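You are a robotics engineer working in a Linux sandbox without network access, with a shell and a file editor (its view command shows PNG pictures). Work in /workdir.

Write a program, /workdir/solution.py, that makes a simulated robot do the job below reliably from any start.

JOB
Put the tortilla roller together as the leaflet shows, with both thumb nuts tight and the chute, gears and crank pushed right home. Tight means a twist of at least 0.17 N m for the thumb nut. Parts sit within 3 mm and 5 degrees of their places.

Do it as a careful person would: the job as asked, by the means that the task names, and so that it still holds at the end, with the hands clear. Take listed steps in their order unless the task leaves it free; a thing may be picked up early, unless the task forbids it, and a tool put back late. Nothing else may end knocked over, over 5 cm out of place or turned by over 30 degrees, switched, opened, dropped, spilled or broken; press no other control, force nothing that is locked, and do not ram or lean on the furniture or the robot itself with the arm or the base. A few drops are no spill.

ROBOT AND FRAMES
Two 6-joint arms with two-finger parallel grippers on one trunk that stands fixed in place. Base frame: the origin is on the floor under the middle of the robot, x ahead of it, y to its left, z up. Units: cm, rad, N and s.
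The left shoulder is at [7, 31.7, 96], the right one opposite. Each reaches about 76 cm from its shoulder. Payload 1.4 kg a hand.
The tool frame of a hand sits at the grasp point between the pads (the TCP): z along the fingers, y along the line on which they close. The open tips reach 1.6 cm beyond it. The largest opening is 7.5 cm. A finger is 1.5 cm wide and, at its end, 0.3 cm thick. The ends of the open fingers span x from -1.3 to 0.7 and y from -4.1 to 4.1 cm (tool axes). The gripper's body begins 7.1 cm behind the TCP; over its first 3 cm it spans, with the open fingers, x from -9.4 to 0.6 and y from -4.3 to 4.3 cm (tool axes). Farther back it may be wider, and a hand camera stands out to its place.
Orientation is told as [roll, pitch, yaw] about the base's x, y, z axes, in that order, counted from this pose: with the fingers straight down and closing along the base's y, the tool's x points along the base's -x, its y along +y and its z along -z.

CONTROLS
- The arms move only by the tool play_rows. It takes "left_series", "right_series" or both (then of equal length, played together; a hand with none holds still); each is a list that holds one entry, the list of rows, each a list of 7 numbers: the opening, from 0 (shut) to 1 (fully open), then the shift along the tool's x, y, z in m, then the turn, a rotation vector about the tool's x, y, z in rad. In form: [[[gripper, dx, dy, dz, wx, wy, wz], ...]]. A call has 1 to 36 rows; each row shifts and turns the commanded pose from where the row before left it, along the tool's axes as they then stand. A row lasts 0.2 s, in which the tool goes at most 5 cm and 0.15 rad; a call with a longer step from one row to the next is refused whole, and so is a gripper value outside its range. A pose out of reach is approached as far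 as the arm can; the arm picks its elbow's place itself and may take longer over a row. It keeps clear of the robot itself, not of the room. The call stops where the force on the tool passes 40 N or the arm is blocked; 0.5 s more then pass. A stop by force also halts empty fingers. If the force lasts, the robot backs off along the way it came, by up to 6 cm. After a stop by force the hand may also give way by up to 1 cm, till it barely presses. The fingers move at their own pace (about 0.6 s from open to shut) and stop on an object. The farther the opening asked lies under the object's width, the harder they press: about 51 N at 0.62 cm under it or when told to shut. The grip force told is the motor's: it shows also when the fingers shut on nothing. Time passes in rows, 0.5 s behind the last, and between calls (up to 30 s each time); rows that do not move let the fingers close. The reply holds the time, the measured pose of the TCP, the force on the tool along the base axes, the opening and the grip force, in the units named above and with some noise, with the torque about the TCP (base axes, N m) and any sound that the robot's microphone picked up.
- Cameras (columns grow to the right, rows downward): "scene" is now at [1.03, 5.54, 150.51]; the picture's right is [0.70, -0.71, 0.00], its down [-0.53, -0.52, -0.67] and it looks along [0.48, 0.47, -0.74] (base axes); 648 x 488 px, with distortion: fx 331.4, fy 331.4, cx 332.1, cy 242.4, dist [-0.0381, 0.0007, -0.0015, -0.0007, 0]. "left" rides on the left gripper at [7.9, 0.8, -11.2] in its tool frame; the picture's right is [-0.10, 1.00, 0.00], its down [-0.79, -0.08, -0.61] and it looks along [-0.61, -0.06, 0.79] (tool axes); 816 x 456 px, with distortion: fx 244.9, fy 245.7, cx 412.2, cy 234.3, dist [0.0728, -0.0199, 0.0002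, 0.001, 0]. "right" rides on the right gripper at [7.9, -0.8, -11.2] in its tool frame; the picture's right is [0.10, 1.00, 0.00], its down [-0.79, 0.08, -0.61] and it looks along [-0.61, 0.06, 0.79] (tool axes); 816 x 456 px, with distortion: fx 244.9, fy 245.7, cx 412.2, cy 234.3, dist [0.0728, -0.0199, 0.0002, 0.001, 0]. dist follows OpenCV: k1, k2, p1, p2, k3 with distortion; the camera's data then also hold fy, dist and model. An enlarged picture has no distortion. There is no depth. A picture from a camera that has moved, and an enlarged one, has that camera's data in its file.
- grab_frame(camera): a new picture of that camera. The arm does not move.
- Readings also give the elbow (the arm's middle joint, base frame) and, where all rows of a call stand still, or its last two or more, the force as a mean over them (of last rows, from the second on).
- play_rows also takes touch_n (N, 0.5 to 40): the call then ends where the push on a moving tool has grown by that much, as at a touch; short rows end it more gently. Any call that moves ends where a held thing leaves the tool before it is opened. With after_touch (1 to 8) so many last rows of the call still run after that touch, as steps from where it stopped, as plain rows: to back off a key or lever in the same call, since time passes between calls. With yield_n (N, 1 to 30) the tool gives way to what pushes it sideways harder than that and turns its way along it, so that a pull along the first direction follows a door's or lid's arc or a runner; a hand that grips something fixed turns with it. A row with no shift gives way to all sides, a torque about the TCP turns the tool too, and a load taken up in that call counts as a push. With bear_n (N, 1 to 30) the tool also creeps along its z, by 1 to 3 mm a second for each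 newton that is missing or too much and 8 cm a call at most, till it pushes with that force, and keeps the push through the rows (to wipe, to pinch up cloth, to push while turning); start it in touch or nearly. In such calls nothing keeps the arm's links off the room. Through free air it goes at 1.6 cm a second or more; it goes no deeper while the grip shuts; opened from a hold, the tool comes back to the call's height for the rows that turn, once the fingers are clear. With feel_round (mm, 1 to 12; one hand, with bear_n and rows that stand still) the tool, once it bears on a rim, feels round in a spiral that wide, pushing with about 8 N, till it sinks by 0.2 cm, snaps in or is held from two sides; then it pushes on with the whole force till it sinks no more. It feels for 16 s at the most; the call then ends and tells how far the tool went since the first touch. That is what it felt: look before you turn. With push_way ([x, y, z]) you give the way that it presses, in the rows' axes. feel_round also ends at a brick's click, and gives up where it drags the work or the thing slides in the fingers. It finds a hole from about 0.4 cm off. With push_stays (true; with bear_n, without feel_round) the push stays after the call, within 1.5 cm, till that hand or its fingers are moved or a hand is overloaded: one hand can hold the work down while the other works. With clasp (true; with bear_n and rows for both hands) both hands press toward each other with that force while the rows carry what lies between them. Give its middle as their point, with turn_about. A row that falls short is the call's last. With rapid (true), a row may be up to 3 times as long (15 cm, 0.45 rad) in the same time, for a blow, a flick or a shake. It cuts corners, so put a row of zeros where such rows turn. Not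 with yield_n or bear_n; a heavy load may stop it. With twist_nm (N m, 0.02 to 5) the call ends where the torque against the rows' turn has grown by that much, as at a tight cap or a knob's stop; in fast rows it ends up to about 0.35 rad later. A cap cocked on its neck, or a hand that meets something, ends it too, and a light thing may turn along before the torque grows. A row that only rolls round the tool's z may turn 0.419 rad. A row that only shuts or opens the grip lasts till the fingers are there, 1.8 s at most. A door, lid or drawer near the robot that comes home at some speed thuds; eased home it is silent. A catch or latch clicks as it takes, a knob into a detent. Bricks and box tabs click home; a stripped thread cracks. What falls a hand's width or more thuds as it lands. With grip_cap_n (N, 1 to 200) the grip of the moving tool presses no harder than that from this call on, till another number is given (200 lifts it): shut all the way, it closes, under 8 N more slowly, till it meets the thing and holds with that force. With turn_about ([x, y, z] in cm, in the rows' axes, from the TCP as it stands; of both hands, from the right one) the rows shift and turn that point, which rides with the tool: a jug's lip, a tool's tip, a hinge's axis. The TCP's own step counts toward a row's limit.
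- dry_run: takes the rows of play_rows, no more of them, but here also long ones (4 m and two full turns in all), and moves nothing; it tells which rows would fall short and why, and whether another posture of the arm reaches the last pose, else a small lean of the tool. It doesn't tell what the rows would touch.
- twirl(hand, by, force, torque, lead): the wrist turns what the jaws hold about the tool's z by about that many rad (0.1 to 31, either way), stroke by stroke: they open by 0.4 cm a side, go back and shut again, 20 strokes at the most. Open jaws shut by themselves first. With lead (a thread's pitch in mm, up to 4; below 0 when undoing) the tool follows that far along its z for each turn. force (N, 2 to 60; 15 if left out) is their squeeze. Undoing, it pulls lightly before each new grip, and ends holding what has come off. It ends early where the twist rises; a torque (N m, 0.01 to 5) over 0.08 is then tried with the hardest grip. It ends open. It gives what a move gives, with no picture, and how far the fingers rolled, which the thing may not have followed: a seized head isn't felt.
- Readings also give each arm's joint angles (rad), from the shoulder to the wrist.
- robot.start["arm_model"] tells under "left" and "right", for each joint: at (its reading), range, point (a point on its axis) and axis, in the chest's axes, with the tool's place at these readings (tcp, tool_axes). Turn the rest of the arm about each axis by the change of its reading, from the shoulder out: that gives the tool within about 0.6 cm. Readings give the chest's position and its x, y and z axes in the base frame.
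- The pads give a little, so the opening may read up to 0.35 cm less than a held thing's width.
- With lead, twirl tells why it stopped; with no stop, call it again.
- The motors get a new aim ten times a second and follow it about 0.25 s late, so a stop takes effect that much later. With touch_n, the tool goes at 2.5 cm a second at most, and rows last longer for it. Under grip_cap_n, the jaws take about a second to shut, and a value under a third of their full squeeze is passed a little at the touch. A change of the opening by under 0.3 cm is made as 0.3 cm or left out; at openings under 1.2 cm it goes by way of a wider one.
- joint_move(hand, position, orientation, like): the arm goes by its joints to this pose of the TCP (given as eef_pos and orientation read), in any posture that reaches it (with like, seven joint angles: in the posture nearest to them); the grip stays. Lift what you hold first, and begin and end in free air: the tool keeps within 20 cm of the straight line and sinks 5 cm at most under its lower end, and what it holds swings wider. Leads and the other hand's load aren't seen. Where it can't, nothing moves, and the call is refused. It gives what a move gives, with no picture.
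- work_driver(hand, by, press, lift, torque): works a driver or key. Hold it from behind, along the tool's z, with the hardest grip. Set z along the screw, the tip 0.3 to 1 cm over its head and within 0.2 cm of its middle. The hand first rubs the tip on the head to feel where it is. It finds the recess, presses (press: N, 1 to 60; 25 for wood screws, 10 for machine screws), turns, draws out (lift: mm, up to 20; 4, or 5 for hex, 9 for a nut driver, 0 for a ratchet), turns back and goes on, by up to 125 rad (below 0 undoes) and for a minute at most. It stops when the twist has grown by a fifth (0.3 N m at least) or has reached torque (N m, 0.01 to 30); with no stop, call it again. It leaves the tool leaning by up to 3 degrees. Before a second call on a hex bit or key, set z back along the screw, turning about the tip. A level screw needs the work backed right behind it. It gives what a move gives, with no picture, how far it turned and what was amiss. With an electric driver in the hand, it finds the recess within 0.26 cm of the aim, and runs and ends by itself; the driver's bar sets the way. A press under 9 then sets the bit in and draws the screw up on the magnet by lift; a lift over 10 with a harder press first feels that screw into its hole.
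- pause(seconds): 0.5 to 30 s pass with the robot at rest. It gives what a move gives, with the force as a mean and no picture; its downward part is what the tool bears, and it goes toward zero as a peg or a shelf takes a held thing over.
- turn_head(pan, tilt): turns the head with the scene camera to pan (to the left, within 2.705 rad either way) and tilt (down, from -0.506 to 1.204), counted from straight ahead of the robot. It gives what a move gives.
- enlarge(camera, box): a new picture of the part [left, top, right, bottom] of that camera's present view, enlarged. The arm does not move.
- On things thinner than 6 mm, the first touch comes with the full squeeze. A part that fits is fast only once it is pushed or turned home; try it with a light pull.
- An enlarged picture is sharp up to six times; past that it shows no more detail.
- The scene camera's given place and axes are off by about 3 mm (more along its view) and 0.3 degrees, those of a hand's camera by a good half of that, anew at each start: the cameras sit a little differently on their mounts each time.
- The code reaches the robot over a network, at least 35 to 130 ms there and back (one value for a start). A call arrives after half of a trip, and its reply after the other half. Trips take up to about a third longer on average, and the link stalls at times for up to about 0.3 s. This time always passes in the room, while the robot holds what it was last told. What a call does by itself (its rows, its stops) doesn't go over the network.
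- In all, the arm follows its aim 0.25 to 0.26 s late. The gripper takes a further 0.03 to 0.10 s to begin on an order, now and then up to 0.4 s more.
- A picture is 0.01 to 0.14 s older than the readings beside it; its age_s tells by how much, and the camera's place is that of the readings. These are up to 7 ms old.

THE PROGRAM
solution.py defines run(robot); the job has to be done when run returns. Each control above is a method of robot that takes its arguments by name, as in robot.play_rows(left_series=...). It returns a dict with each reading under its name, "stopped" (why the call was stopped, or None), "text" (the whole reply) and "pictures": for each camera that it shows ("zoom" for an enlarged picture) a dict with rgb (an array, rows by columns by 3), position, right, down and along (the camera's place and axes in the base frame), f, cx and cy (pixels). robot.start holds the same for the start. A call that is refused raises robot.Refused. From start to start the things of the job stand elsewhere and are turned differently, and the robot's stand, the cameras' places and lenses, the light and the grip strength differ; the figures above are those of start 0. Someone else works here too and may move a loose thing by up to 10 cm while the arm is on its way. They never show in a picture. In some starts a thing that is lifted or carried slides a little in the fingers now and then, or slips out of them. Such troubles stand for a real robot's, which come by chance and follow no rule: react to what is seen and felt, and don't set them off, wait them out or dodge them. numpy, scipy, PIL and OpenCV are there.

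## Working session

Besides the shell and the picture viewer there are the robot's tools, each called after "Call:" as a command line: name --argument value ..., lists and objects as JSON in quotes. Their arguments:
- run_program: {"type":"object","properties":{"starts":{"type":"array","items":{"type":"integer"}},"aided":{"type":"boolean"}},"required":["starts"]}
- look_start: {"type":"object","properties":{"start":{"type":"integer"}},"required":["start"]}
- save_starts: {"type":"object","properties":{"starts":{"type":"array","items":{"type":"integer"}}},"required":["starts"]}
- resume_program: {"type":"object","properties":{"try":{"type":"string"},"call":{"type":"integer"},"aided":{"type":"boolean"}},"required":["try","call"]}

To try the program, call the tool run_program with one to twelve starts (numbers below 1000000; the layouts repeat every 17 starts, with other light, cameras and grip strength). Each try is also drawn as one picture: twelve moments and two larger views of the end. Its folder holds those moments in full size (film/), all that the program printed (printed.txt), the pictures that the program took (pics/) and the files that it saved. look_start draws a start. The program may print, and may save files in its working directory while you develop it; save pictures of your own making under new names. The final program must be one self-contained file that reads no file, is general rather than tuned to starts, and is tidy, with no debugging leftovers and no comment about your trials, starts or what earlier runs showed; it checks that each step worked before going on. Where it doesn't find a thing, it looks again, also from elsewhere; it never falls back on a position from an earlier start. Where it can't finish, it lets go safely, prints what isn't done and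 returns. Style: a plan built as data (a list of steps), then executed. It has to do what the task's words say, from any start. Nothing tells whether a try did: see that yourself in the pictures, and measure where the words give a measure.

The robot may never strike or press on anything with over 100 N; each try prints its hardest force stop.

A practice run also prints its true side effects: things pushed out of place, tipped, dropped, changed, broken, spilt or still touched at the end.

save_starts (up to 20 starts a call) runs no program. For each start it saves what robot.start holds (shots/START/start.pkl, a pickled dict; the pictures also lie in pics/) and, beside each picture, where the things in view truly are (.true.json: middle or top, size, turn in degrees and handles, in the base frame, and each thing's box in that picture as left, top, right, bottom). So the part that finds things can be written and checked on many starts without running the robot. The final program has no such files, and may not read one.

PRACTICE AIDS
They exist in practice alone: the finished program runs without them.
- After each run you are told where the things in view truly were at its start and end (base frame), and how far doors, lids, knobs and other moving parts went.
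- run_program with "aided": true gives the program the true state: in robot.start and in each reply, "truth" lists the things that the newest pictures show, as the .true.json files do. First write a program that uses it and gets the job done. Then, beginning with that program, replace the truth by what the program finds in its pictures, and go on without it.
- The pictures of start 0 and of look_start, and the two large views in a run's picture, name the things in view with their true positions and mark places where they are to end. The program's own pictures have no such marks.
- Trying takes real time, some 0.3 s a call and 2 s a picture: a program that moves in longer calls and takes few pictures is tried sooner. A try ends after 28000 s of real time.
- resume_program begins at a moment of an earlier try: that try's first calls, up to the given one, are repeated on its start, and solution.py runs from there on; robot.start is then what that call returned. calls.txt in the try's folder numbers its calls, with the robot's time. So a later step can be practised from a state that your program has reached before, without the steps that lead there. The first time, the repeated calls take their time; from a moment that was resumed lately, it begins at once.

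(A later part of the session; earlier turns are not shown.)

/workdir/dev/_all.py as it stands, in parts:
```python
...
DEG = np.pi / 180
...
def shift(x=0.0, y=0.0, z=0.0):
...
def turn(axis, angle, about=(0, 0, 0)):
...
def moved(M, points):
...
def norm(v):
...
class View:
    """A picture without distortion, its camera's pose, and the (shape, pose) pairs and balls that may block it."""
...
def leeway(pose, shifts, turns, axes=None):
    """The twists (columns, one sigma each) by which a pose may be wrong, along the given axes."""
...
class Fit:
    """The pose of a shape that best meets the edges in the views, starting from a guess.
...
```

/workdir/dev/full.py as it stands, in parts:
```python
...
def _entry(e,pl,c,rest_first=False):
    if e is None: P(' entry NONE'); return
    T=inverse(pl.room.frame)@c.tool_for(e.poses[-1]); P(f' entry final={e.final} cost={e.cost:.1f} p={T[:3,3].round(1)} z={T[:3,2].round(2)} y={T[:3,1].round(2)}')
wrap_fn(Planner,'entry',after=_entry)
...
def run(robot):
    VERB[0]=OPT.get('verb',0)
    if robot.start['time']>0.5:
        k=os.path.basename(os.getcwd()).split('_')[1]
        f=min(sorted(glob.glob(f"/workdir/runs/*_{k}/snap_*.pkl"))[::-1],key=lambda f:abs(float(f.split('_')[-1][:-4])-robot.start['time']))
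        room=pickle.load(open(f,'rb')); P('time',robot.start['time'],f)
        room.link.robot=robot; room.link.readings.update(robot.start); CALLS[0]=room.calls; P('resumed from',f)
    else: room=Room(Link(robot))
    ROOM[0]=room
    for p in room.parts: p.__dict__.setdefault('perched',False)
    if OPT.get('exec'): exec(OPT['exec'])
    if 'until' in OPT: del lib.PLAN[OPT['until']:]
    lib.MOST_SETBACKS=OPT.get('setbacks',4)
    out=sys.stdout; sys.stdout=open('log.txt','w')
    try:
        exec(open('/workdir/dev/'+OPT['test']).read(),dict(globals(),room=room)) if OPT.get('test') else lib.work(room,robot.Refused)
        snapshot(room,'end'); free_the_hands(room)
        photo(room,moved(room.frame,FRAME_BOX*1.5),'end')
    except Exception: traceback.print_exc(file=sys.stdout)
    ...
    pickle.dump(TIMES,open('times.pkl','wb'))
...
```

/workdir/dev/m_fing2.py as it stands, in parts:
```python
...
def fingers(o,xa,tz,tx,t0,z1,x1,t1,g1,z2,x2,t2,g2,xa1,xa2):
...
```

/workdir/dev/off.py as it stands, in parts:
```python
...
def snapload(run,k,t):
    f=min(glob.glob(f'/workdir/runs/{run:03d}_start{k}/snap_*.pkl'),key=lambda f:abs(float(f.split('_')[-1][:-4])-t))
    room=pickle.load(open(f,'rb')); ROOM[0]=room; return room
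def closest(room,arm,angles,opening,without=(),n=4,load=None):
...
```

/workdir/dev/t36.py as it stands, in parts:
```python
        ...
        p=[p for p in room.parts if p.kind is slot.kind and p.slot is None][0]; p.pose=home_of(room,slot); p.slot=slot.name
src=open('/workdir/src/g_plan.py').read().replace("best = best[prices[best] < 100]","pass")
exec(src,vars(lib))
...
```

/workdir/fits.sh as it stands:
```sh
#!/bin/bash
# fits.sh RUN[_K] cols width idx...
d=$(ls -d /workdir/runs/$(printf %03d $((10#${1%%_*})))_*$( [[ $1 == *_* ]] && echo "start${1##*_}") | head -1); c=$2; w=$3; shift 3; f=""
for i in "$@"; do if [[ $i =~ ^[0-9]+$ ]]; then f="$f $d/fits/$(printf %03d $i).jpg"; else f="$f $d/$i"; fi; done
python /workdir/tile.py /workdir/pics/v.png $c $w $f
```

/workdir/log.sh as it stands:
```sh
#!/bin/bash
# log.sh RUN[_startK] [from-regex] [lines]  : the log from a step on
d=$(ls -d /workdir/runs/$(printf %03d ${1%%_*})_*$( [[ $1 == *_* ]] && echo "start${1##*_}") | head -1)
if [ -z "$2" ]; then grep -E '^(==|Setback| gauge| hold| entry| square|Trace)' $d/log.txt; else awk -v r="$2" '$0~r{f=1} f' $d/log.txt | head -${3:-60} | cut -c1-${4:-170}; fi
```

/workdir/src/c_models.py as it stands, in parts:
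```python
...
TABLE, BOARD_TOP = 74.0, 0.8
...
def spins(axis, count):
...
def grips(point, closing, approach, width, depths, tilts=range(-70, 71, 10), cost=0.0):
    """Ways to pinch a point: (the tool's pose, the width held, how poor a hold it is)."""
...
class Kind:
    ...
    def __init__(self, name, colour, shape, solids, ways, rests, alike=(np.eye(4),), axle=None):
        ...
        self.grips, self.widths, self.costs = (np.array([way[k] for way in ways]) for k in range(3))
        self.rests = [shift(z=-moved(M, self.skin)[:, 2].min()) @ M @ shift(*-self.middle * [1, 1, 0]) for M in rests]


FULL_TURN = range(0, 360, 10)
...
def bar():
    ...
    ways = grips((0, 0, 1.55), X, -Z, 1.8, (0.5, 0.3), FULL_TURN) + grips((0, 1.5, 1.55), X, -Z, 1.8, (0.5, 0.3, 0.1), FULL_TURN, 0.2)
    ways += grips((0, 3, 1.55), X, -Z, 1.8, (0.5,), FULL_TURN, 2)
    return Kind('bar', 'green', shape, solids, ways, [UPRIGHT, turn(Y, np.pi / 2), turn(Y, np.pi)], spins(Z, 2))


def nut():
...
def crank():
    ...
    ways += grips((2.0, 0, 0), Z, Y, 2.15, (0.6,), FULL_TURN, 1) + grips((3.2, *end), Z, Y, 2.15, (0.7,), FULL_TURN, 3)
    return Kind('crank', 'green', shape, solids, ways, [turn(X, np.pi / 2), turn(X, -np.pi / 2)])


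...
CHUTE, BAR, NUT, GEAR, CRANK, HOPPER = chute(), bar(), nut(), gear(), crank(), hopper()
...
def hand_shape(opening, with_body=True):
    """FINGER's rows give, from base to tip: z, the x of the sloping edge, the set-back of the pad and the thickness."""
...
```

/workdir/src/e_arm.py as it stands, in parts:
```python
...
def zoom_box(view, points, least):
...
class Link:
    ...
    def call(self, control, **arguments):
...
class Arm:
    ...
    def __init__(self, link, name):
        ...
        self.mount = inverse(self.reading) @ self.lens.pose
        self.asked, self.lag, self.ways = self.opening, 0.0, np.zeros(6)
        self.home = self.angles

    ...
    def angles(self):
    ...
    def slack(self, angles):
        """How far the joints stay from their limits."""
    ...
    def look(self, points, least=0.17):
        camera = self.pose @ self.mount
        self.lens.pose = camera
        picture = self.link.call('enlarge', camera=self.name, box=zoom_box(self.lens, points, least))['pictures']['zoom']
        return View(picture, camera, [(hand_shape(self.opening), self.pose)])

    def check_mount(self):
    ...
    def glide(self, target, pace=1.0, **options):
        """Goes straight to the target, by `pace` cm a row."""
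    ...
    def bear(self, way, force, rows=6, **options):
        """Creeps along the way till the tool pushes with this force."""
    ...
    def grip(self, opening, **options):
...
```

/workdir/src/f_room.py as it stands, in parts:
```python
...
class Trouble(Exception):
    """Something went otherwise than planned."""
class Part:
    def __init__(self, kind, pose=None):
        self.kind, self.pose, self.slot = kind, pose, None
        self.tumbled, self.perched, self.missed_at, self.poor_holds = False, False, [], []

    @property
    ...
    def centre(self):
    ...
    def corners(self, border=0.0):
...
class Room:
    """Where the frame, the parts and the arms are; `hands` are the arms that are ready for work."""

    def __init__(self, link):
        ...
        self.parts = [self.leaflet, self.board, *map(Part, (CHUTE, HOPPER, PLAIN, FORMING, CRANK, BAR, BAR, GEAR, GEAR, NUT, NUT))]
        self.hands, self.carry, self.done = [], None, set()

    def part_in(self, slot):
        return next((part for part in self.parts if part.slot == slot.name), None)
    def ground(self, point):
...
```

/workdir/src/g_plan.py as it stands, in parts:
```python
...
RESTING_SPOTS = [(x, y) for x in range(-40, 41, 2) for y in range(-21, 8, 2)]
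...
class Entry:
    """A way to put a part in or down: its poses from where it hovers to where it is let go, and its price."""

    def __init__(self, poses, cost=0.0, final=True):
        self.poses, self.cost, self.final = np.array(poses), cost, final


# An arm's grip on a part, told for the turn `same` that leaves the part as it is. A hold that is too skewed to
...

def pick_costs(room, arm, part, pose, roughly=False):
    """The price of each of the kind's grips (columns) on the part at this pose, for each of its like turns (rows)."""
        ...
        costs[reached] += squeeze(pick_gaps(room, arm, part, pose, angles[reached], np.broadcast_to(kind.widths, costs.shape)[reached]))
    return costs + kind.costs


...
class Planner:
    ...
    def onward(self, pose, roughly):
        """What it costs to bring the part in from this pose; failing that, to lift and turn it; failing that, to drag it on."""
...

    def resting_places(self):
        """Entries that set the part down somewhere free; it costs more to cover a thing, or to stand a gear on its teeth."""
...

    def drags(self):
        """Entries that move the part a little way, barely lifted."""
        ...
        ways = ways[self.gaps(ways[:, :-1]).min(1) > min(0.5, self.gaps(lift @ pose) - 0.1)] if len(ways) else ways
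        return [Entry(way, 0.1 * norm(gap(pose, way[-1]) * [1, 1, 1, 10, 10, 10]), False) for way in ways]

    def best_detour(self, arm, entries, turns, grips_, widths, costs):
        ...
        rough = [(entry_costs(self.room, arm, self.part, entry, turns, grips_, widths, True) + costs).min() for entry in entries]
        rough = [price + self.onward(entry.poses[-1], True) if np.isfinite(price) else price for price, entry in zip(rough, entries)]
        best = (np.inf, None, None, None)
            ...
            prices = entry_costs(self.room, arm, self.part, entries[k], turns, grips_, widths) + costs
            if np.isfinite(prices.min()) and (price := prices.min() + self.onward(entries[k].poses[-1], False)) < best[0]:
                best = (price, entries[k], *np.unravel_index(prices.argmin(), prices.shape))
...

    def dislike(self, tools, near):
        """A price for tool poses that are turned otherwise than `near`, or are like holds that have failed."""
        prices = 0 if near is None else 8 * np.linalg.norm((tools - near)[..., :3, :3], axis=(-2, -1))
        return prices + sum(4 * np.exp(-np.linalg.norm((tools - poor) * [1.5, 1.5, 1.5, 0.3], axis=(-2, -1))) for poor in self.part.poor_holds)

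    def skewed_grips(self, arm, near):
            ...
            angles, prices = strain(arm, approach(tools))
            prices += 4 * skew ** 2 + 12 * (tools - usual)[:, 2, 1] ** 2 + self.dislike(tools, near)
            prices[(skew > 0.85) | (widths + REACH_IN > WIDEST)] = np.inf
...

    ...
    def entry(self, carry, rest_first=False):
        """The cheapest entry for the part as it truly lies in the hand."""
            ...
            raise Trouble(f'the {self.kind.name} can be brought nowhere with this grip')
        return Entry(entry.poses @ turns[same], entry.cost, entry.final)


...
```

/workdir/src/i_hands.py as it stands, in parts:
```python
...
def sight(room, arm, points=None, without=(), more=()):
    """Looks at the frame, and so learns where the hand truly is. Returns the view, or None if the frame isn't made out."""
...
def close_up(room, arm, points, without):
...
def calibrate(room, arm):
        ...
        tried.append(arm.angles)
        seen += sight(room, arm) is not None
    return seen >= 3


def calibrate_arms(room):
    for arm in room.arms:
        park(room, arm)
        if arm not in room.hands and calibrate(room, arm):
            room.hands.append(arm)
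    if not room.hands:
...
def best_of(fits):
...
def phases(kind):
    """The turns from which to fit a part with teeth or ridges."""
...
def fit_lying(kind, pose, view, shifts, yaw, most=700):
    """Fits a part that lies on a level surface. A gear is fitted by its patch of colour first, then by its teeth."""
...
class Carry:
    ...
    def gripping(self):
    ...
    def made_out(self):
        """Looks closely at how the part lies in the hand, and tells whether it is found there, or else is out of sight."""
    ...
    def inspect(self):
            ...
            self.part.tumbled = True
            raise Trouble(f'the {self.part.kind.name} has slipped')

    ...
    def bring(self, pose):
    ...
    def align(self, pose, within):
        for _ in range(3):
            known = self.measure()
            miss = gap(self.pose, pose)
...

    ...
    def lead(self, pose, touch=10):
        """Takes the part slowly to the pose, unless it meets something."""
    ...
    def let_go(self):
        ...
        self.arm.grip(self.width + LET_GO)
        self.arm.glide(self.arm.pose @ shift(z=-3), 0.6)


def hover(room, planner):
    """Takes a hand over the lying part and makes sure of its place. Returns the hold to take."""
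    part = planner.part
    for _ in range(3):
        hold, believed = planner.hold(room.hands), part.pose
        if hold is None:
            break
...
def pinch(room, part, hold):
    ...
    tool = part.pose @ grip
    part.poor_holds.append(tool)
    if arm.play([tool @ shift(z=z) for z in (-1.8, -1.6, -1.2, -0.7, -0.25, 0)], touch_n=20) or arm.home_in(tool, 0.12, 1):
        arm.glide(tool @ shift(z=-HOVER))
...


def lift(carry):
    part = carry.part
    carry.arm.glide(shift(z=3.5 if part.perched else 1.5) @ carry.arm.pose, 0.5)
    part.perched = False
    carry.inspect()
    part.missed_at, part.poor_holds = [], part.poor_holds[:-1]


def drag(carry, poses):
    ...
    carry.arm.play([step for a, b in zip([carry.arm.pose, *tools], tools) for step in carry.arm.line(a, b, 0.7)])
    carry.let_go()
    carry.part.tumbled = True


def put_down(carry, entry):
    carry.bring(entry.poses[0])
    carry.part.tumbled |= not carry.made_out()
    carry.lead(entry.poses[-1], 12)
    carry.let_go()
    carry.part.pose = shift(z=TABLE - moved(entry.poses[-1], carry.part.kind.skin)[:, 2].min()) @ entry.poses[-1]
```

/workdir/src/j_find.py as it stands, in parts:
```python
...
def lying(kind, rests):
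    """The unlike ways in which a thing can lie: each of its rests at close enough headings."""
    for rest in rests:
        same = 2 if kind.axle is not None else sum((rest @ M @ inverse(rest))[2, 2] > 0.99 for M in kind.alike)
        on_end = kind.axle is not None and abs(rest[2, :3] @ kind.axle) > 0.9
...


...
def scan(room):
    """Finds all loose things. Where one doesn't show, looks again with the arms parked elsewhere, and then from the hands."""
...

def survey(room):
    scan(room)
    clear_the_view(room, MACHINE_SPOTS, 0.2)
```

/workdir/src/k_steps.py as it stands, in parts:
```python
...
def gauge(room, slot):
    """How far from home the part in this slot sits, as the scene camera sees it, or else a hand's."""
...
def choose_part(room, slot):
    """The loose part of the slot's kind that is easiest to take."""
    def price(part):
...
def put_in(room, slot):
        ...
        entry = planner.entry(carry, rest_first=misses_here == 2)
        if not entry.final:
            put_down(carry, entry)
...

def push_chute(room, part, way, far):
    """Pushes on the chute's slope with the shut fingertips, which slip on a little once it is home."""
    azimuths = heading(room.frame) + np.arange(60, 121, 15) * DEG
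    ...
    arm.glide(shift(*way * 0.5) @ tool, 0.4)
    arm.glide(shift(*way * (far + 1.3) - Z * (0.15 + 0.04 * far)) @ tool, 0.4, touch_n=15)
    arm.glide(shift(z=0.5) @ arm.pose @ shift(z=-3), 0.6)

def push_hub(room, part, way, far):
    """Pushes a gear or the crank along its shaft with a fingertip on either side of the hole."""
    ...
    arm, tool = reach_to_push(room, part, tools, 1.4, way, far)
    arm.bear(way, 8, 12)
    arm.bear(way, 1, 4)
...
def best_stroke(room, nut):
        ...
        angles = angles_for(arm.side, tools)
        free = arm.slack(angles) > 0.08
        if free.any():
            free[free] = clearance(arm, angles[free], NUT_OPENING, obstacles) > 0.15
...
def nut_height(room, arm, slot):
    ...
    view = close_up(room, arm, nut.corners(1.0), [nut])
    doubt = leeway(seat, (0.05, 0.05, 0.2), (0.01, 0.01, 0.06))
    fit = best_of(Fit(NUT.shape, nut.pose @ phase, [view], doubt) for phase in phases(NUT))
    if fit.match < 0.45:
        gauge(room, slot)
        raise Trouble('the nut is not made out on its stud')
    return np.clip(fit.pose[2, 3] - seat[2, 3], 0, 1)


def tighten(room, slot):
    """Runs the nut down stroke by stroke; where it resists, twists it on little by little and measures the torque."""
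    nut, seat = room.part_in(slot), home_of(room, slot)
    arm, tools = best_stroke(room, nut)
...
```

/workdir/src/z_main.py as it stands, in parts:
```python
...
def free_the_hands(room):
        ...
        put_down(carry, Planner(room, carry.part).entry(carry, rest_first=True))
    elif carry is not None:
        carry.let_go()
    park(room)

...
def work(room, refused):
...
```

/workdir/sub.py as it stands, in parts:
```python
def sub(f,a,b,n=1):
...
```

```bash
cd /workdir; ./log.sh 45_6 'push the chute home' 110 160 | grep -E 'frame|gauge|call|chute m=0.[78]' | head -30; ./fits.sh 45_6 3 600 $(./log.sh 45_6 'push the chute home' 110 160 | grep -E 'frame m' | sed 's/.*fit#\([0-9]*\).*/\1/' | sed -n '2,4p;8,9p') film/04_*.png 2>&1 | tail -1; ls runs/045_start6/film
```

```text
== push the chute home (call 78, t=126, real 199)
   fit#57 frame m=0.83 w=0.78 n=420 d=[-0.14  0.09 -0.09] [-0.5  0.4 -0.2] 0.1s
   call84 left {'touch_n': 15} p=[45.69, 1.7, 79.57] f=[-2.1, -0.6, 4.3] tq=[0.01, 0.1, -0.03] o=0.0 g=36.3 stopped in row 14 (left hand): the force on the tool
   fit#58 frame m=0.72 w=0.69 n=715 d=[-0.01 -0.01 -0.  ] [ 0.   0.1 -0. ] 0.1s
   fit#63 chute m=0.81 w=0.79 n=395 d=[-0.76 -0.21  0.02] [-0.2  0.2 -0. ] 0.0s
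   fit#64 chute m=0.79 w=0.77 n=395 d=[-0.33 -0.2   0.04] [-0.1  0.2 -0. ] 0.0s
   fit#65 chute m=0.80 w=0.78 n=394 d=[ 0.12 -0.21  0.04] [-0.1  0.2 -0. ] 0.0s
   fit#66 chute m=0.80 w=0.77 n=380 d=[ 0.56 -0.21  0.05] [-0.2  0.3 -0. ] 0.0s
   fit#71 chute m=0.70 w=0.63 n=340 d=[-0.14 -0.25 -0.44] [-0.9  0.3 -0.3] 0.0s
   fit#72 chute m=0.72 w=0.63 n=366 d=[ 0.3  -0.26 -0.43] [-1.   0.4 -0.3] 0.0s
   fit#73 chute m=0.73 w=0.64 n=368 d=[ 0.74 -0.26 -0.42] [-1.   0.4 -0.3] 0.0s
 gauge base 2.11
   fit#77 frame m=0.83 w=0.79 n=450 d=[-0.04 -0.07 -0.09] [-0.4  0.2 -0.1] 0.1s
   call93 left {'touch_n': 15} p=[44.87, 1.78, 79.23] f=[-5.9, 0.3, 5.7] tq=[0.04, 0.05, 0.08] o=0.0 g=35.6 stopped in row 4 (left hand): the force on the tool 
   fit#78 frame m=0.73 w=0.71 n=715 d=[-0.    0.    0.01] [ 0.  0. -0.] 0.1s
   fit#83 chute m=0.81 w=0.79 n=395 d=[-0.75 -0.21  0.02] [-0.1  0.1 -0. ] 0.0s
   fit#84 chute m=0.82 w=0.80 n=395 d=[-0.31 -0.21  0.03] [-0.1  0.2 -0. ] 0.0s
   fit#85 chute m=0.81 w=0.79 n=395 d=[ 0.13 -0.21  0.04] [-0.2  0.2 -0. ] 0.0s
   fit#86 chute m=0.82 w=0.79 n=378 d=[ 0.58 -0.21  0.04] [-0.2  0.2 -0. ] 0.0s
   fit#91 chute m=0.71 w=0.59 n=362 d=[-0.13 -0.26 -0.46] [-0.8  0.3 -0.3] 0.0s
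 gauge base 2.11
   fit#97 frame m=0.81 w=0.77 n=446 d=[-0.    0.05 -0.05] [-0.4  0.1 -0. ] 0.1s
   call102 left {'touch_n': 15} p=[44.87, 1.89, 79.16] f=[-3.2, -1.0, 6.7] tq=[0.08, 0.13, 0.0] o=0.0 g=35.4 stopped in row 5 (left hand): the force on the tool
   fit#98 frame m=0.73 w=0.71 n=717 d=[-0.01  0.    0.01] [-0.  0. -0.] 0.1s
   fit#103 chute m=0.81 w=0.78 n=370 d=[-0.75 -0.21  0.02] [-0.2  0.1 -0. ] 0.0s
   fit#104 chute m=0.82 w=0.79 n=395 d=[-0.31 -0.21  0.03] [-0.1  0.2 -0. ] 0.0s
   fit#105 chute m=0.81 w=0.78 n=395 d=[ 0.13 -0.21  0.04] [-0.2  0.2 -0. ] 0.0s
   fit#106 chute m=0.81 w=0.78 n=370 d=[ 0.58 -0.21  0.04] [-0.2  0.2 -0. ] 0.0s
   fit#111 chute m=0.70 w=0.61 n=362 d=[-0.14 -0.26 -0.45] [-0.9  0.3 -0.3] 0.0s
   fit#113 chute m=0.70 w=0.61 n=364 d=[ 0.75 -0.26 -0.43] [-0.9  0.4 -0.3] 0.0s
00_0s.png
01_36s.png
02_57s.png
03_84s.png
04_104s.png
05_132s.png
06_161s.png
07_205s.png
08_244s.png
09_307s.png
10_363s.png
11_442s.png
```

```bash
cd /workdir; cat dev/mock.py; cat mock.sh; grep -n 'tumbled' src/*.py
```

```text
"""kinematic mock of the whole plan: no pictures, no physics"""
from run import *
import run as runmod
rng=np.random.default_rng(0); T=[0.]; OUT=[]; ROOM=[None]; V=[0]; SPIN={}
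def put(arm,pose):
    r=arm.reading_for(pose); R=arm.link.readings
    R[arm.name+'_eef_pos']=r[:3,3]; R[arm.name+'_orientation']=Rotation.from_matrix(r[:3,:3]*[-1,1,-1]).as_euler('xyz')
def play(self,poses,openings=None,**o):
    T[0]+=.2*len(poses)+.6; put(self,poses[-1])
    if openings is not None: self.asked=openings[-1]
    self.link.readings[self.name+'_opening']=self.asked if self.asked>0 else (ROOM[0].carry.width if ROOM[0].carry else 2.25 if openings is not None else 0)
def grip(self,o,**k): self.asked=o; T[0]+=1.2; self.link.readings[self.name+'_opening']=o or 2.25; self.link.readings[self.name+'_wrist_torque']=[0,0,1]
Arm.play=play; Arm.grip=grip; Arm.bear=lambda *a,**k:None; Arm.check_mount=lambda s:None
lib.sight=lambda *a,**k:True
def refit(room,arm,part,shifts=(.5,),yaw=.06): part.pose=nudge(rng.normal(size=6)*[1,1,.3,0,0,.08]*shifts[0]*.2,part.centre)@part.pose
lib.refit=refit; lib.right_way_round=lambda k,p,*a:p
def made_out(c):
    if not hasattr(c,'m'): c.m=1; c.held=nudge(rng.normal(size=6)*[.1,.02,.1,.005,.012,.005],(0,0,1))@c.held
    return True
Carry.made_out=made_out; Carry.measure=lambda c:True; Carry.gripping=lambda c:True
def gauge(room,slot):
    p=room.part_in(slot); park(room); out=room.frame[:3,:3]@slot.out; h=home_of(room,slot,p.pose); far=(p.pose-h)[:3,3]@out; p.pose=shift(*out*far*(far>.3))@h; return far
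lib.gauge=gauge
def read_square(room,slot,attempt):
    axle,side=home_of(room,slot.shaft),np.sign(slot.place[0]); wanted=room.frame[:3,:3]@unit((side*.85,-.35,.45))
    look_from(room,moved(axle,side*9.8*X),lambda ways:-5*ways@wanted); return SPIN[slot.shaft.name]
lib.read_square=read_square
lib.read_hole=lambda room,part: look_from(room,part.centre,lambda ways:5*np.abs(np.abs(ways@part.pose[:3,0])-.75))
def tighten(room,slot):
    nut=room.part_in(slot); arm,tools=best_stroke(room,nut); arm.asked=NUT_OPENING; go_to(room,arm,shift(z=2.5)@tools[0]); OUT.append(f'T{arm.name[0]}{len(tools)*5}'); nut.pose=home_of(room,slot); T[0]+=130; park(room)
lib.scan=lambda room: (clear_the_view(room,TABLE_SPOTS,SPOT_WEIGHTS),T.__setitem__(0,T[0]+8))
def locate(room): pass
for i,s in enumerate(lib.PLAN):
    if s.action is lib.tighten: lib.PLAN[i]=s._replace(action=tighten)
    if s.action is lib.locate_frame: lib.PLAN[i]=s._replace(action=locate)
def wrap_fn(owner,name,after):
    f=getattr(owner,name)
    def g(*a,**k): r=f(*a,**k); after(r,*a,**k); return r
    setattr(owner,name,g)
def _p(r,room,part,h):
    OUT.append(f'{part.kind.name[:2]}:{h.arm.name[0]}{h.cost:.0f}'+('~' if h.drag is not None else ''))
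    if V[0]: print(part.kind.name,rel(room,part.pose),h.arm.name,round(h.cost,1),round(h.width,1),(inverse(room.frame)@part.pose@h.same@h.grip)[:3,1:].T.round(2).tolist())
wrap_fn(lib,'pinch',_p); wrap_fn(lib,'put_down',lambda r,c,e:OUT.append('>'))
_route=lib.route
def route_(arm,a,b,*x,**k):
    t=time.process_time(); r=_route(arm,a,b,*x,**k); t=time.process_time()-t
    if r is None or t>3: OUT.append(f'[route {"FAIL" if r is None else "slow"} {t:.0f}s]'); pickle.dump((arm.name,arm.errors,a,b,x),open(f'/workdir/dev/cache/route_{K[0]}.pkl','wb'))
    return r
lib.route=route_; K=[0]
def make(k,seed):
    global rng
    rng=np.random.default_rng(seed*100+k); K[0]=k
    room=surveyed(k); room.parts=room.parts[-2:]+room.parts[:-2]; ROOM[0]=room; T[0]=0; OUT.clear(); SPIN.update(rear=rng.uniform(-.8,.8),front=rng.uniform(-.8,.8))
    for a in room.arms: a.errors[a.ZEROS]=rng.normal(size=6)*a.SIZES[a.ZEROS]*.8; put(a,links(a.side,FOLDED)[-1]); a.home=FOLDED
    return room
def simulate(k,seed=0):
    room=make(k,seed); t0=time.process_time(); lib.MOST_SETBACKS=1
    class Ref(Exception): pass
    lib.print=lambda s: OUT.append('\n      !!'+s[11:]+'\n     ')
    lib.work(room,Ref)
    print(f'{k:2d}',*OUT,f'| {T[0]:.0f}s cpu {time.process_time()-t0:.0f}','OK' if all(is_done(room,s) for s in lib.PLAN) else 'FAIL',flush=True); return room
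if __name__=='__main__':
    seed=int(sys.argv[1]); V[0]=len(sys.argv)==3
    for k in map(int,sys.argv[2:]): simulate(k,seed)
#!/bin/bash
cd /workdir/dev; export OMP_NUM_THREADS=1 OPENBLAS_NUM_THREADS=1
python mock.py $1 0 1 2 3 4 5 6 7 8 > /tmp/m1.txt 2>&1 & python mock.py $1 9 10 11 12 13 14 15 16 > /tmp/m2.txt 2>&1; wait; cat /tmp/m1.txt /tmp/m2.txt
src/f_room.py:12:        self.tumbled, self.perched, self.missed_at, self.poor_holds = False, False, [], []
src/i_hands.py:159:    if fit.match < 0.5 and part.tumbled:
src/i_hands.py:164:        part.tumbled = True
src/i_hands.py:213:            self.part.tumbled = True
src/i_hands.py:337:    carry.part.tumbled = True
src/i_hands.py:342:    carry.part.tumbled |= not carry.made_out()
src/j_find.py:215:    rests = kind.rests if kind in (CRANK, GEAR) or any(part.tumbled for part in missing) else kind.rests[:1]
src/j_find.py:242:            part.tumbled = True
src/k_steps.py:139:    part.slot, part.pose, part.perched, part.tumbled = None, pose, fit.match > 0.55, True
```

```bash
cd /workdir; python - <<'E'
from sub import sub
# room-level memory
sub('src/f_room.py','''        self.kind, self.pose, self.slot = kind, pose, None
        self.tumbled, self.perched, self.missed_at, self.poor_holds = False, False, [], []
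''','''        self.kind, self.pose, self.slot, self.perched = kind, pose, None, False
''')
sub('src/f_room.py','''    """Where the frame, the parts and the arms are; `hands` are the arms that are ready for work."""
''','''    """Where the frame, the parts and the arms are; `hands` are the arms that are ready for work. It also recalls
    which kinds may have toppled, where each was sought in vain, and the tool poses at which a hold has failed."""
''')
sub('src/f_room.py','''        self.hands, self.carry, self.done = [], None, set()
''','''        self.hands, self.carry, self.done = [], None, set()
        self.toppled, self.missed_at, self.poor_holds = set(), collections.defaultdict(list), []
''')
sub('src/g_plan.py','for poor in self.part.poor_holds)','for poor in self.room.poor_holds)')
sub('src/i_hands.py','''    if fit.match < 0.5 and part.tumbled:
        spot = shift(*part.centre[:2], room.ground(part.centre))
        other = best_of(fit_lying(kind, spot @ pose, view, (0.8, 0.8, 0.15), 0.1, 280) for pose in lying(kind, kind.rests))
        fit = other if other.match > 0.6 else fit
    if fit.match < 0.5 or fit.weakest < 0.3 or fit.count < 60:
        part.tumbled = True
        part.missed_at.append(part.centre)
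''','''    if fit.match < (0.7 if shifts[0] > 0.2 else 0.5) and kind in room.toppled and not part.perched:
        spot = shift(*part.centre[:2], room.ground(part.centre))
        other = best_of(fit_lying(kind, spot @ pose, view, (0.8, 0.8, 0.15), 0.1, 280) for pose in lying(kind, kind.rests))
        fit = other if other.match > max(0.6, fit.match + 0.07) else fit
    if fit.match < 0.5 or fit.weakest < 0.3 or fit.count < 60:
        part.perched = False
        room.toppled.add(kind)
        room.missed_at[kind].append(part.centre)
''')
sub('src/i_hands.py','''            self.part.tumbled = True
            raise Trouble(f'the {self.part.kind.name} has slipped')''','''            raise Trouble(f'the {self.part.kind.name} has slipped')''')
sub('src/i_hands.py','''    part.poor_holds.append(tool)
''','''    room.poor_holds.append(tool)
''')
sub('src/i_hands.py','''    part = carry.part
    carry.arm.glide(shift(z=3.5 if part.perched else 1.5) @ carry.arm.pose, 0.5)
    part.perched = False
    carry.inspect()
    part.missed_at, part.poor_holds = [], part.poor_holds[:-1]
''','''    """Lifts the part a little, and puts it back if it doesn't lie in the hand as it should."""
    arm, part, start = carry.arm, carry.part, carry.arm.pose
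    arm.glide(shift(z=3.5 if part.perched else 1.5) @ start, 0.5)
    if not (carry.gripping() and carry.made_out()):
        arm.glide(start, 0.5, touch_n=15)
        carry.abandon()
        raise Trouble(f'the {part.kind.name} is not held well')
    part.perched = False
    carry.room.missed_at[part.kind].clear()
    carry.room.poor_holds.pop()
''')
sub('src/i_hands.py','''        self.arm.glide(self.arm.pose @ shift(z=-3), 0.6)


def hover''','''        self.arm.glide(self.arm.pose @ shift(z=-3), 0.6)

    def abandon(self):
        """Lets go without knowing how the part comes to rest."""
        self.let_go()
        self.room.toppled.add(self.part.kind)


def hover''')
sub('src/i_hands.py','''    carry.let_go()
    carry.part.tumbled = True
''','''    carry.abandon()
''')
sub('src/i_hands.py','''    carry.bring(entry.poses[0])
    carry.part.tumbled |= not carry.made_out()
    carry.lead(entry.poses[-1], 12)
    carry.let_go()
    carry.part.pose = shift(z=TABLE - moved(entry.poses[-1], carry.part.kind.skin)[:, 2].min()) @ entry.poses[-1]
''','''    """Sets the part on the table. Tells whether it is sure to lie as planned."""
    carry.bring(entry.poses[0])
    sure = carry.made_out() and np.allclose(entry.rest, entry.poses[-1])
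    carry.lead(entry.poses[-1], 12)
    carry.let_go() if sure else carry.abandon()
    carry.part.pose = entry.rest
    return sure
''')
sub('src/j_find.py','''    rests = kind.rests if kind in (CRANK, GEAR) or any(part.tumbled for part in missing) else kind.rests[:1]
    missed = [spot for part in missing for spot in part.missed_at]
''','''    rests = kind.rests if kind in room.toppled else kind.rests[:1 + (kind in (CRANK, GEAR))]
    missed = room.missed_at[kind]
''')
sub('src/j_find.py','''            part.tumbled = True
''','''            room.toppled.add(part.kind)
''')
sub('src/j_find.py','''        same = 2 if kind.axle is not None else sum(''','''        same = 2 if kind in (*ROLLERS, GEAR) else 1 if kind is NUT else sum(''')
sub('src/j_find.py','''def survey(room):
    scan(room)
''','''def survey(room):
    fixtures = [(part, part.pose) for part in (room.leaflet, room.board)]
    scan(room)
    for part, pose in fixtures:
        part.pose = pose if part.pose is None else part.pose
''')
sub('src/k_steps.py','''    part.slot, part.pose, part.perched, part.tumbled = None, pose, fit.match > 0.55, True
''','''    part.slot, part.pose, part.perched = None, pose, fit.match > 0.55
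    room.toppled.add(part.kind)
''')
sub('src/k_steps.py','''            put_down(carry, entry)
            continue
''','''            if not put_down(carry, entry):
                survey(room)
                part = choose_part(room, slot)
            continue
''')
# stances
sub('src/g_plan.py','''    """A way to put a part in or down: its poses from where it hovers to where it is let go, and its price."""

    def __init__(self, poses, cost=0.0, final=True):
        self.poses, self.cost, self.final = np.array(poses), cost, final
''','''    """A way to put a part in or down: its poses from where it hovers to where it is let go, and its price.
    A way to put it down also tells the pose in which it comes to rest."""

    def __init__(self, poses, cost=0.0, rest=None):
        self.poses, self.cost, self.rest = np.array(poses), cost, rest
''')
s=open('src/g_plan.py').read()
a=s.index('    def resting_places(self):'); b=s.index('    def drags(self):')
s=s[:a]+'''    def stances(self):
        """Ways to set the part down: as it is let go, as it then rests, and the price. Parts that can roll cost more,
        and a toppled bar is let go at a lean from which it falls upright."""
        kind, rests, toppled = self.kind, self.kind.rests, self.part.pose[2, 2] < 0.7
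        level_ = {GEAR: [(rests[-1], 0)] + [(rests[0] @ spin, 4) for spin in spins(X, 28)[:6:2]],
                  CRANK: [(rest, 0) for rest in rests[:2]],
                  NUT: [(rests[0], 0)] + [(rests[-1], 3)] * toppled}.get(kind, [(rests[0], 0)])
        leans = [(Y, 21), (Y, 26), (X, 55), (X, 70)] if kind is BAR and toppled else []
        return ([(rest, rest, price) for rest, price in level_]
                + [(kind.grounded(turn(axis, angle * DEG)), shift(y=-4 * axis[0]) @ rests[0], 0.05 * angle) for axis, angle in leans])

    def resting_places(self):
        """Entries that set the part down somewhere free; it costs more to cover a thing."""
        places = np.array([self.room.frame @ shift(*spot) @ M for spot in RESTING_SPOTS for M in spins(Z, 12)])
        poses, rests, prices = zip(*((places @ pose, places @ rest, np.full(len(places), price)) for pose, rest, price in self.stances()))
        poses, rests, prices = map(np.concatenate, (poses, rests, prices))
        some = np.random.default_rng(0).permutation(len(poses))[:12000]
        some = some[self.gaps(poses[some], every=len(self.kind.skin) // 25 + 1) > 0.7][:1200]
        poses, rests, prices = poses[some], rests[some], prices[some]
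        gaps = np.minimum(np.minimum(self.gaps(poses), self.gaps(rests)), self.gaps(shift(z=4) @ poses))
        prices += 2 / np.maximum(gaps, 0.1) - 1 + 3 * (self.gaps(poses, 0.9) < 0)
        return [Entry([shift(z=3) @ poses[k], poses[k]], prices[k], rests[k]) for k in np.flatnonzero(gaps > 0.7)[:700]]

'''+s[b:]
open('src/g_plan.py','w').write(s)
sub('src/g_plan.py','''* [1, 1, 1, 10, 10, 10]), False) for way in ways]''','''* [1, 1, 1, 10, 10, 10]), way[-1]) for way in ways]''')
sub('src/g_plan.py','self.onward(entry.poses[-1], True)','self.onward(entry.rest, True)')
sub('src/g_plan.py','self.onward(entries[k].poses[-1], False)','self.onward(entries[k].rest, False)')
sub('src/g_plan.py','''        return Entry(entry.poses @ turns[same], entry.cost, entry.final)''','''        return Entry(entry.poses @ turns[same], entry.cost, None if entry.rest is None else entry.rest @ turns[same])''')
sub('src/k_steps.py','        if not entry.final:','        if entry.rest is not None:')
sub('src/c_models.py','''        self.rests = [shift(z=-moved(M, self.skin)[:, 2].min()) @ M @ shift(*-self.middle * [1, 1, 0]) for M in rests]
''','''        self.rests = [self.grounded(M) for M in rests]

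    def grounded(self, M):
        """The pose with this turn in which the part just touches the ground, over the origin."""
        return shift(*-moved(M, self.middle)[:2], -moved(M, self.skin)[:, 2].min()) @ M
''')
sub('src/c_models.py','''    ways += grips((0, 3, 1.55), X, -Z, 1.8, (0.5,), FULL_TURN, 2)
''','''    ways += grips((0, 3, 1.55), X, -Z, 1.8, (0.5,), FULL_TURN, 2) + grips((0, 0, 1.5), Z, X, 1.0, (0.2,), range(-30, 31, 10), 2)
''')
sub('src/c_models.py','''[turn(X, np.pi / 2), turn(X, -np.pi / 2)])''','''[turn(X, np.pi / 2), turn(X, -np.pi / 2), turn(Y, -np.pi / 2)])''')
# roller tilt
sub('src/g_plan.py','''def pick_costs(room''','''def squirming(kind, tools, widths):
    """The price of pinching a roller's drum askew, from which it rolls out of the fingers."""
    return 30 * tools[..., 2, 1] ** 2 * (widths > 3) * (kind in ROLLERS)


def pick_costs(room''')
sub('src/g_plan.py','''    return costs + kind.costs
''','''    return costs + kind.costs + squirming(kind, tools, kind.widths)
''')
sub('src/g_plan.py','''12 * (tools - usual)[:, 2, 1] ** 2 + self.dislike(tools, near)''','''12 * (tools - usual)[:, 2, 1] ** 2 + squirming(kind, tools, widths) + self.dislike(tools, near)''')
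# look, strokes, pushes
sub('src/e_arm.py','''        camera = self.pose @ self.mount
        self.lens.pose = camera
        picture = self.link.call('enlarge', camera=self.name, box=zoom_box(self.lens, points, least))['pictures']['zoom']
        return View(picture, camera, [(hand_shape(self.opening), self.pose)])
''','''        """A picture of these points, taken anew if the arm had not come to rest."""
        for _ in range(3):
            self.lens.pose, eye = self.pose @ self.mount, moved(self.reading, self.eye)
            picture = self.link.call('enlarge', camera=self.name, box=zoom_box(self.lens, points, least))['pictures']['zoom']
            if norm(picture['position'] - eye) < 0.1:
                break
            self.grip(self.asked)
        return View(picture, self.lens.pose, [(hand_shape(self.opening), self.pose)])
''')
sub('src/e_arm.py','''        self.asked, self.lag, self.ways''','''        self.eye = self.mount[:3, 3]
        self.asked, self.lag, self.ways''')
sub('src/k_steps.py','''        free = arm.slack(angles) > 0.08
''','''        free = (arm.slack(angles) > 0.08) & (angles[:, 2] > 0.8)
''')
sub('src/k_steps.py','''    sight(room, arm)
    view = close_up(room, arm, nut.corners(1.0), [nut])
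    doubt = leeway(seat, (0.05, 0.05, 0.2), (0.01, 0.01, 0.06))
    fit = best_of(Fit(NUT.shape, nut.pose @ phase, [view], doubt) for phase in phases(NUT))
    if fit.match < 0.45:
        gauge(room, slot)
        raise Trouble('the nut is not made out on its stud')
    return np.clip(fit.pose[2, 3] - seat[2, 3], 0, 1)
''','''    doubt = leeway(seat, (0.05, 0.05, 0.2), (0.01, 0.01, 0.06))
    for _ in range(2):
        sight(room, arm)
        view = close_up(room, arm, nut.corners(1.0), [nut])
        fit = best_of(Fit(NUT.shape, nut.pose @ phase, [view], doubt) for phase in phases(NUT))
        if fit.match > 0.45:
            return np.clip(fit.pose[2, 3] - seat[2, 3], 0, 1)
        arm.glide(shift(z=2) @ arm.pose, 0.6)
    gauge(room, slot)
    raise Trouble('the nut is not made out on its stud')
''')
sub('src/k_steps.py','def push_chute(room, part, way, far):','def push_chute(room, part, way, far, firmness):')
sub('src/k_steps.py','@ tool, 0.4, touch_n=15)','@ tool, 0.4, touch_n=15 + 8 * firmness)')
sub('src/k_steps.py','def push_hub(room, part, way, far):','def push_hub(room, part, way, far, firmness):')
sub('src/k_steps.py','arm.bear(way, 8, 12)','arm.bear(way, 8 + 4 * firmness, 12)')
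sub('src/k_steps.py','''    for _ in range(3):
        far = max((home''','''    for firmness in range(3):
        far = max((home''')
sub('src/k_steps.py','(room, part, way, far)\n','(room, part, way, far, firmness)\n')
sub('src/z_main.py','''    elif carry is not None:
        carry.let_go()
''','''    elif carry is not None:
        carry.abandon()
''')
sub('dev/full.py',"entry final={e.final}","entry final={e.rest is None}")
sub('dev/full.py',"    for p in room.parts: p.__dict__.setdefault('perched',False)\n","    patch(room)\n")
sub('dev/full.py',"ROOM=[None]\n","""ROOM=[None]
def patch(room):
    for p in room.parts: p.__dict__.setdefault('perched',False)
    for k,v in dict(toppled=set(),missed_at=collections.defaultdict(list),poor_holds=[]).items(): room.__dict__.setdefault(k,v)
    for a in room.arms: a.__dict__.setdefault('eye',np.array([7.9,.8*a.side,-11.2]))
""")
sub('dev/off.py',"ROOM[0]=room; return room","ROOM[0]=room; patch(room); return room")
E
sed -n 60,100p dev/run.py; cat dev/lib.py
```

```text
        print(calibrate(room,a),a.errors[:14]); travel(room,a,room.home[a.name])
    snap(room,'cal'); return room
def chooser(room,part,entries):
    def choose(arms,near):
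        def costs(a):
            c=pick_costs(room,a,part,part.pose)
            if near is not None: c+=8*np.linalg.norm((part.pose@part.kind.grips)[:,:3,:3]-near[:3,:3],axis=(1,2))
            return c
        t=time.process_time(); h=cheapest(best_hold(room,a,part,costs(a),entries) for a in arms)
        T=inverse(room.frame)@h.entry.poses[-1]@h.grip; print(f'hold {h.arm.name} cost={h.cost:.2f} z={T[:3,2].round(2)} y={T[:3,1].round(2)} p={T[:3,3].round(2)} pickz={(part.pose@h.grip)[:3,2].round(2)} {h.entry.notes} {time.process_time()-t:.1f}s'); return h
    return choose
def truth(room,name,near=None):
    """true middle (base frame) of a thing in the newest pictures"""
    ts=[t for t in room.link.readings.get('truth',[]) if t['name']==name]
    return [(t['centre'],t['yaw'],t['tilt']) for t in ts]
def layout(k):
    """an offline room with the true places of layout k"""
    class R: start=pickle.load(open(f'/workdir/shots/{k}/start.pkl','rb'))
    room=Room(Link(R)); room.frame=pickle.load(open('/workdir/dev/frames.pkl','rb'))[k].copy(); room.frame[2,3]=74
    things={}
    for f in glob.glob(f'/workdir/shots/{k}/pics/*.true.json'):
        for t in json.load(open(f))['things']: things[t['name'],tuple(t['centre'])]=t
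    room.things=list(things.values()); order=list(KINDS)
    room.parts=[Part(KINDS[t['name']],true_pose(t)) for t in sorted((t for t in room.things if t['name'] in KINDS),key=lambda t:order.index(t['name']))]
    for a in room.arms:
        room.link.readings[a.name+'_eef_pos']=[24,30*a.side,108]; room.link.readings[a.name+'_orientation']=[0,0,0]
    return room
def resight(room,a): 
    return sight(room,a)
def survey_data(k):
    room,v,tr=pickle.load(open(glob.glob(f'/workdir/runs/02[23]_start{k}/log.pkl')[0],'rb'))
    w=View({'rgb':v.rgb,'f':v.focal[0],'cx':v.centre[0],'cy':v.centre[1]},v.pose); w.balls=v.balls
    room.truth=layout(k); return room,w
def surveyed(k):
    """offline room with the parts at their true places, plus the board and leaflet as found"""
    f=f'/workdir/dev/cache/{k}.pkl'; os.makedirs('/workdir/dev/cache',exist_ok=True); room=layout(k)
    if not os.path.exists(f):
        r,v=survey_data(k); room.parts,keep=[],room.parts; room.frame,F=r.frame,room.frame
        L=sightings(room,v,LEAFLET,LEAFLET.rests)[0][1].pose; B=sightings(room,v,BOARD,BOARD.rests)[0][1].pose; room.parts=keep; room.frame=F
        if k==0: B=shift(15.1,55.9,74)@turn(Z,-50*DEG)
        pickle.dump((L,B),open(f,'wb'))
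import glob,sys,os
_src=''.join(open(f).read() for f in sorted(glob.glob('/workdir/src/[a-z]_*.py')))
exec(compile(_src,'/workdir/dev/_all.py','exec'))
open('/workdir/dev/_all.py','w').write(_src)
import pickle,time
sys.path.insert(0,'/workdir')
from tile import tile
def load(n): return pickle.load(open(glob.glob(f'/workdir/runs/{int(n):03d}_*/log.pkl')[0],'rb'))
np.set_printoptions(precision=3,suppress=True,linewidth=170)
def draw(view,things,s=1,txt='',im=None,most=3000):
    if im is None:
        im=(255*(view.rgb[:,:,::-1]/255.)**0.8).astype(np.uint8)
        im=cv2.resize(im,None,fx=s,fy=s,interpolation=cv2.INTER_CUBIC)
    for sh,P in things:
        o=Outline(sh,P,view,most)
        if len(o.points)==0: continue
        o.search(3); _,sure=o.pull(np.zeros(len(o.points)),0.8)
        for p,u in zip(o.pixels,sure):
            cv2.circle(im,tuple(np.round(((p+.5)*s-.5)*8).astype(int)),4,(255,0,0) if u>.5 else (0,0,255),-1,cv2.LINE_AA,3)
    cv2.putText(im,txt,(5,18),0,.55,(255,0,255),2)
    return im
def show(ims,cols=2,w=None,name='v'): tile(ims,f'/workdir/pics/{name}.png',cols,w)
def ortho(view,P,origin,u,v,ur,vr,s=50):
    us=np.arange(ur[0],ur[1],1/s); vs=np.arange(vr[1],vr[0],-1/s)
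    pts=np.array(origin)+us[None,:,None]*np.array(u)+vs[:,None,None]*np.array(v)
    im=cv2.remap(view.rgb[:,:,::-1],np.float32(view.project(moved(P,pts))),None,cv2.INTER_CUBIC)
    im=np.clip((im.astype(float)-20)*1.25,0,255).astype(np.uint8)
    for a in range(int(np.ceil(ur[0])),int(ur[1])+1):
        cv2.putText(im,str(a),(int((a-ur[0])*s)-5,12),0,.4,(255,0,255),1)
        for b in range(int(np.ceil(vr[0])),int(vr[1])+1): cv2.circle(im,(int((a-ur[0])*s),int((vr[1]-b)*s)),2,(0,0,255),-1)
    for b in range(int(np.ceil(vr[0])),int(vr[1])+1): cv2.putText(im,str(b),(2,int((vr[1]-b)*s)+4),0,.4,(255,0,255),1)
    return im
```

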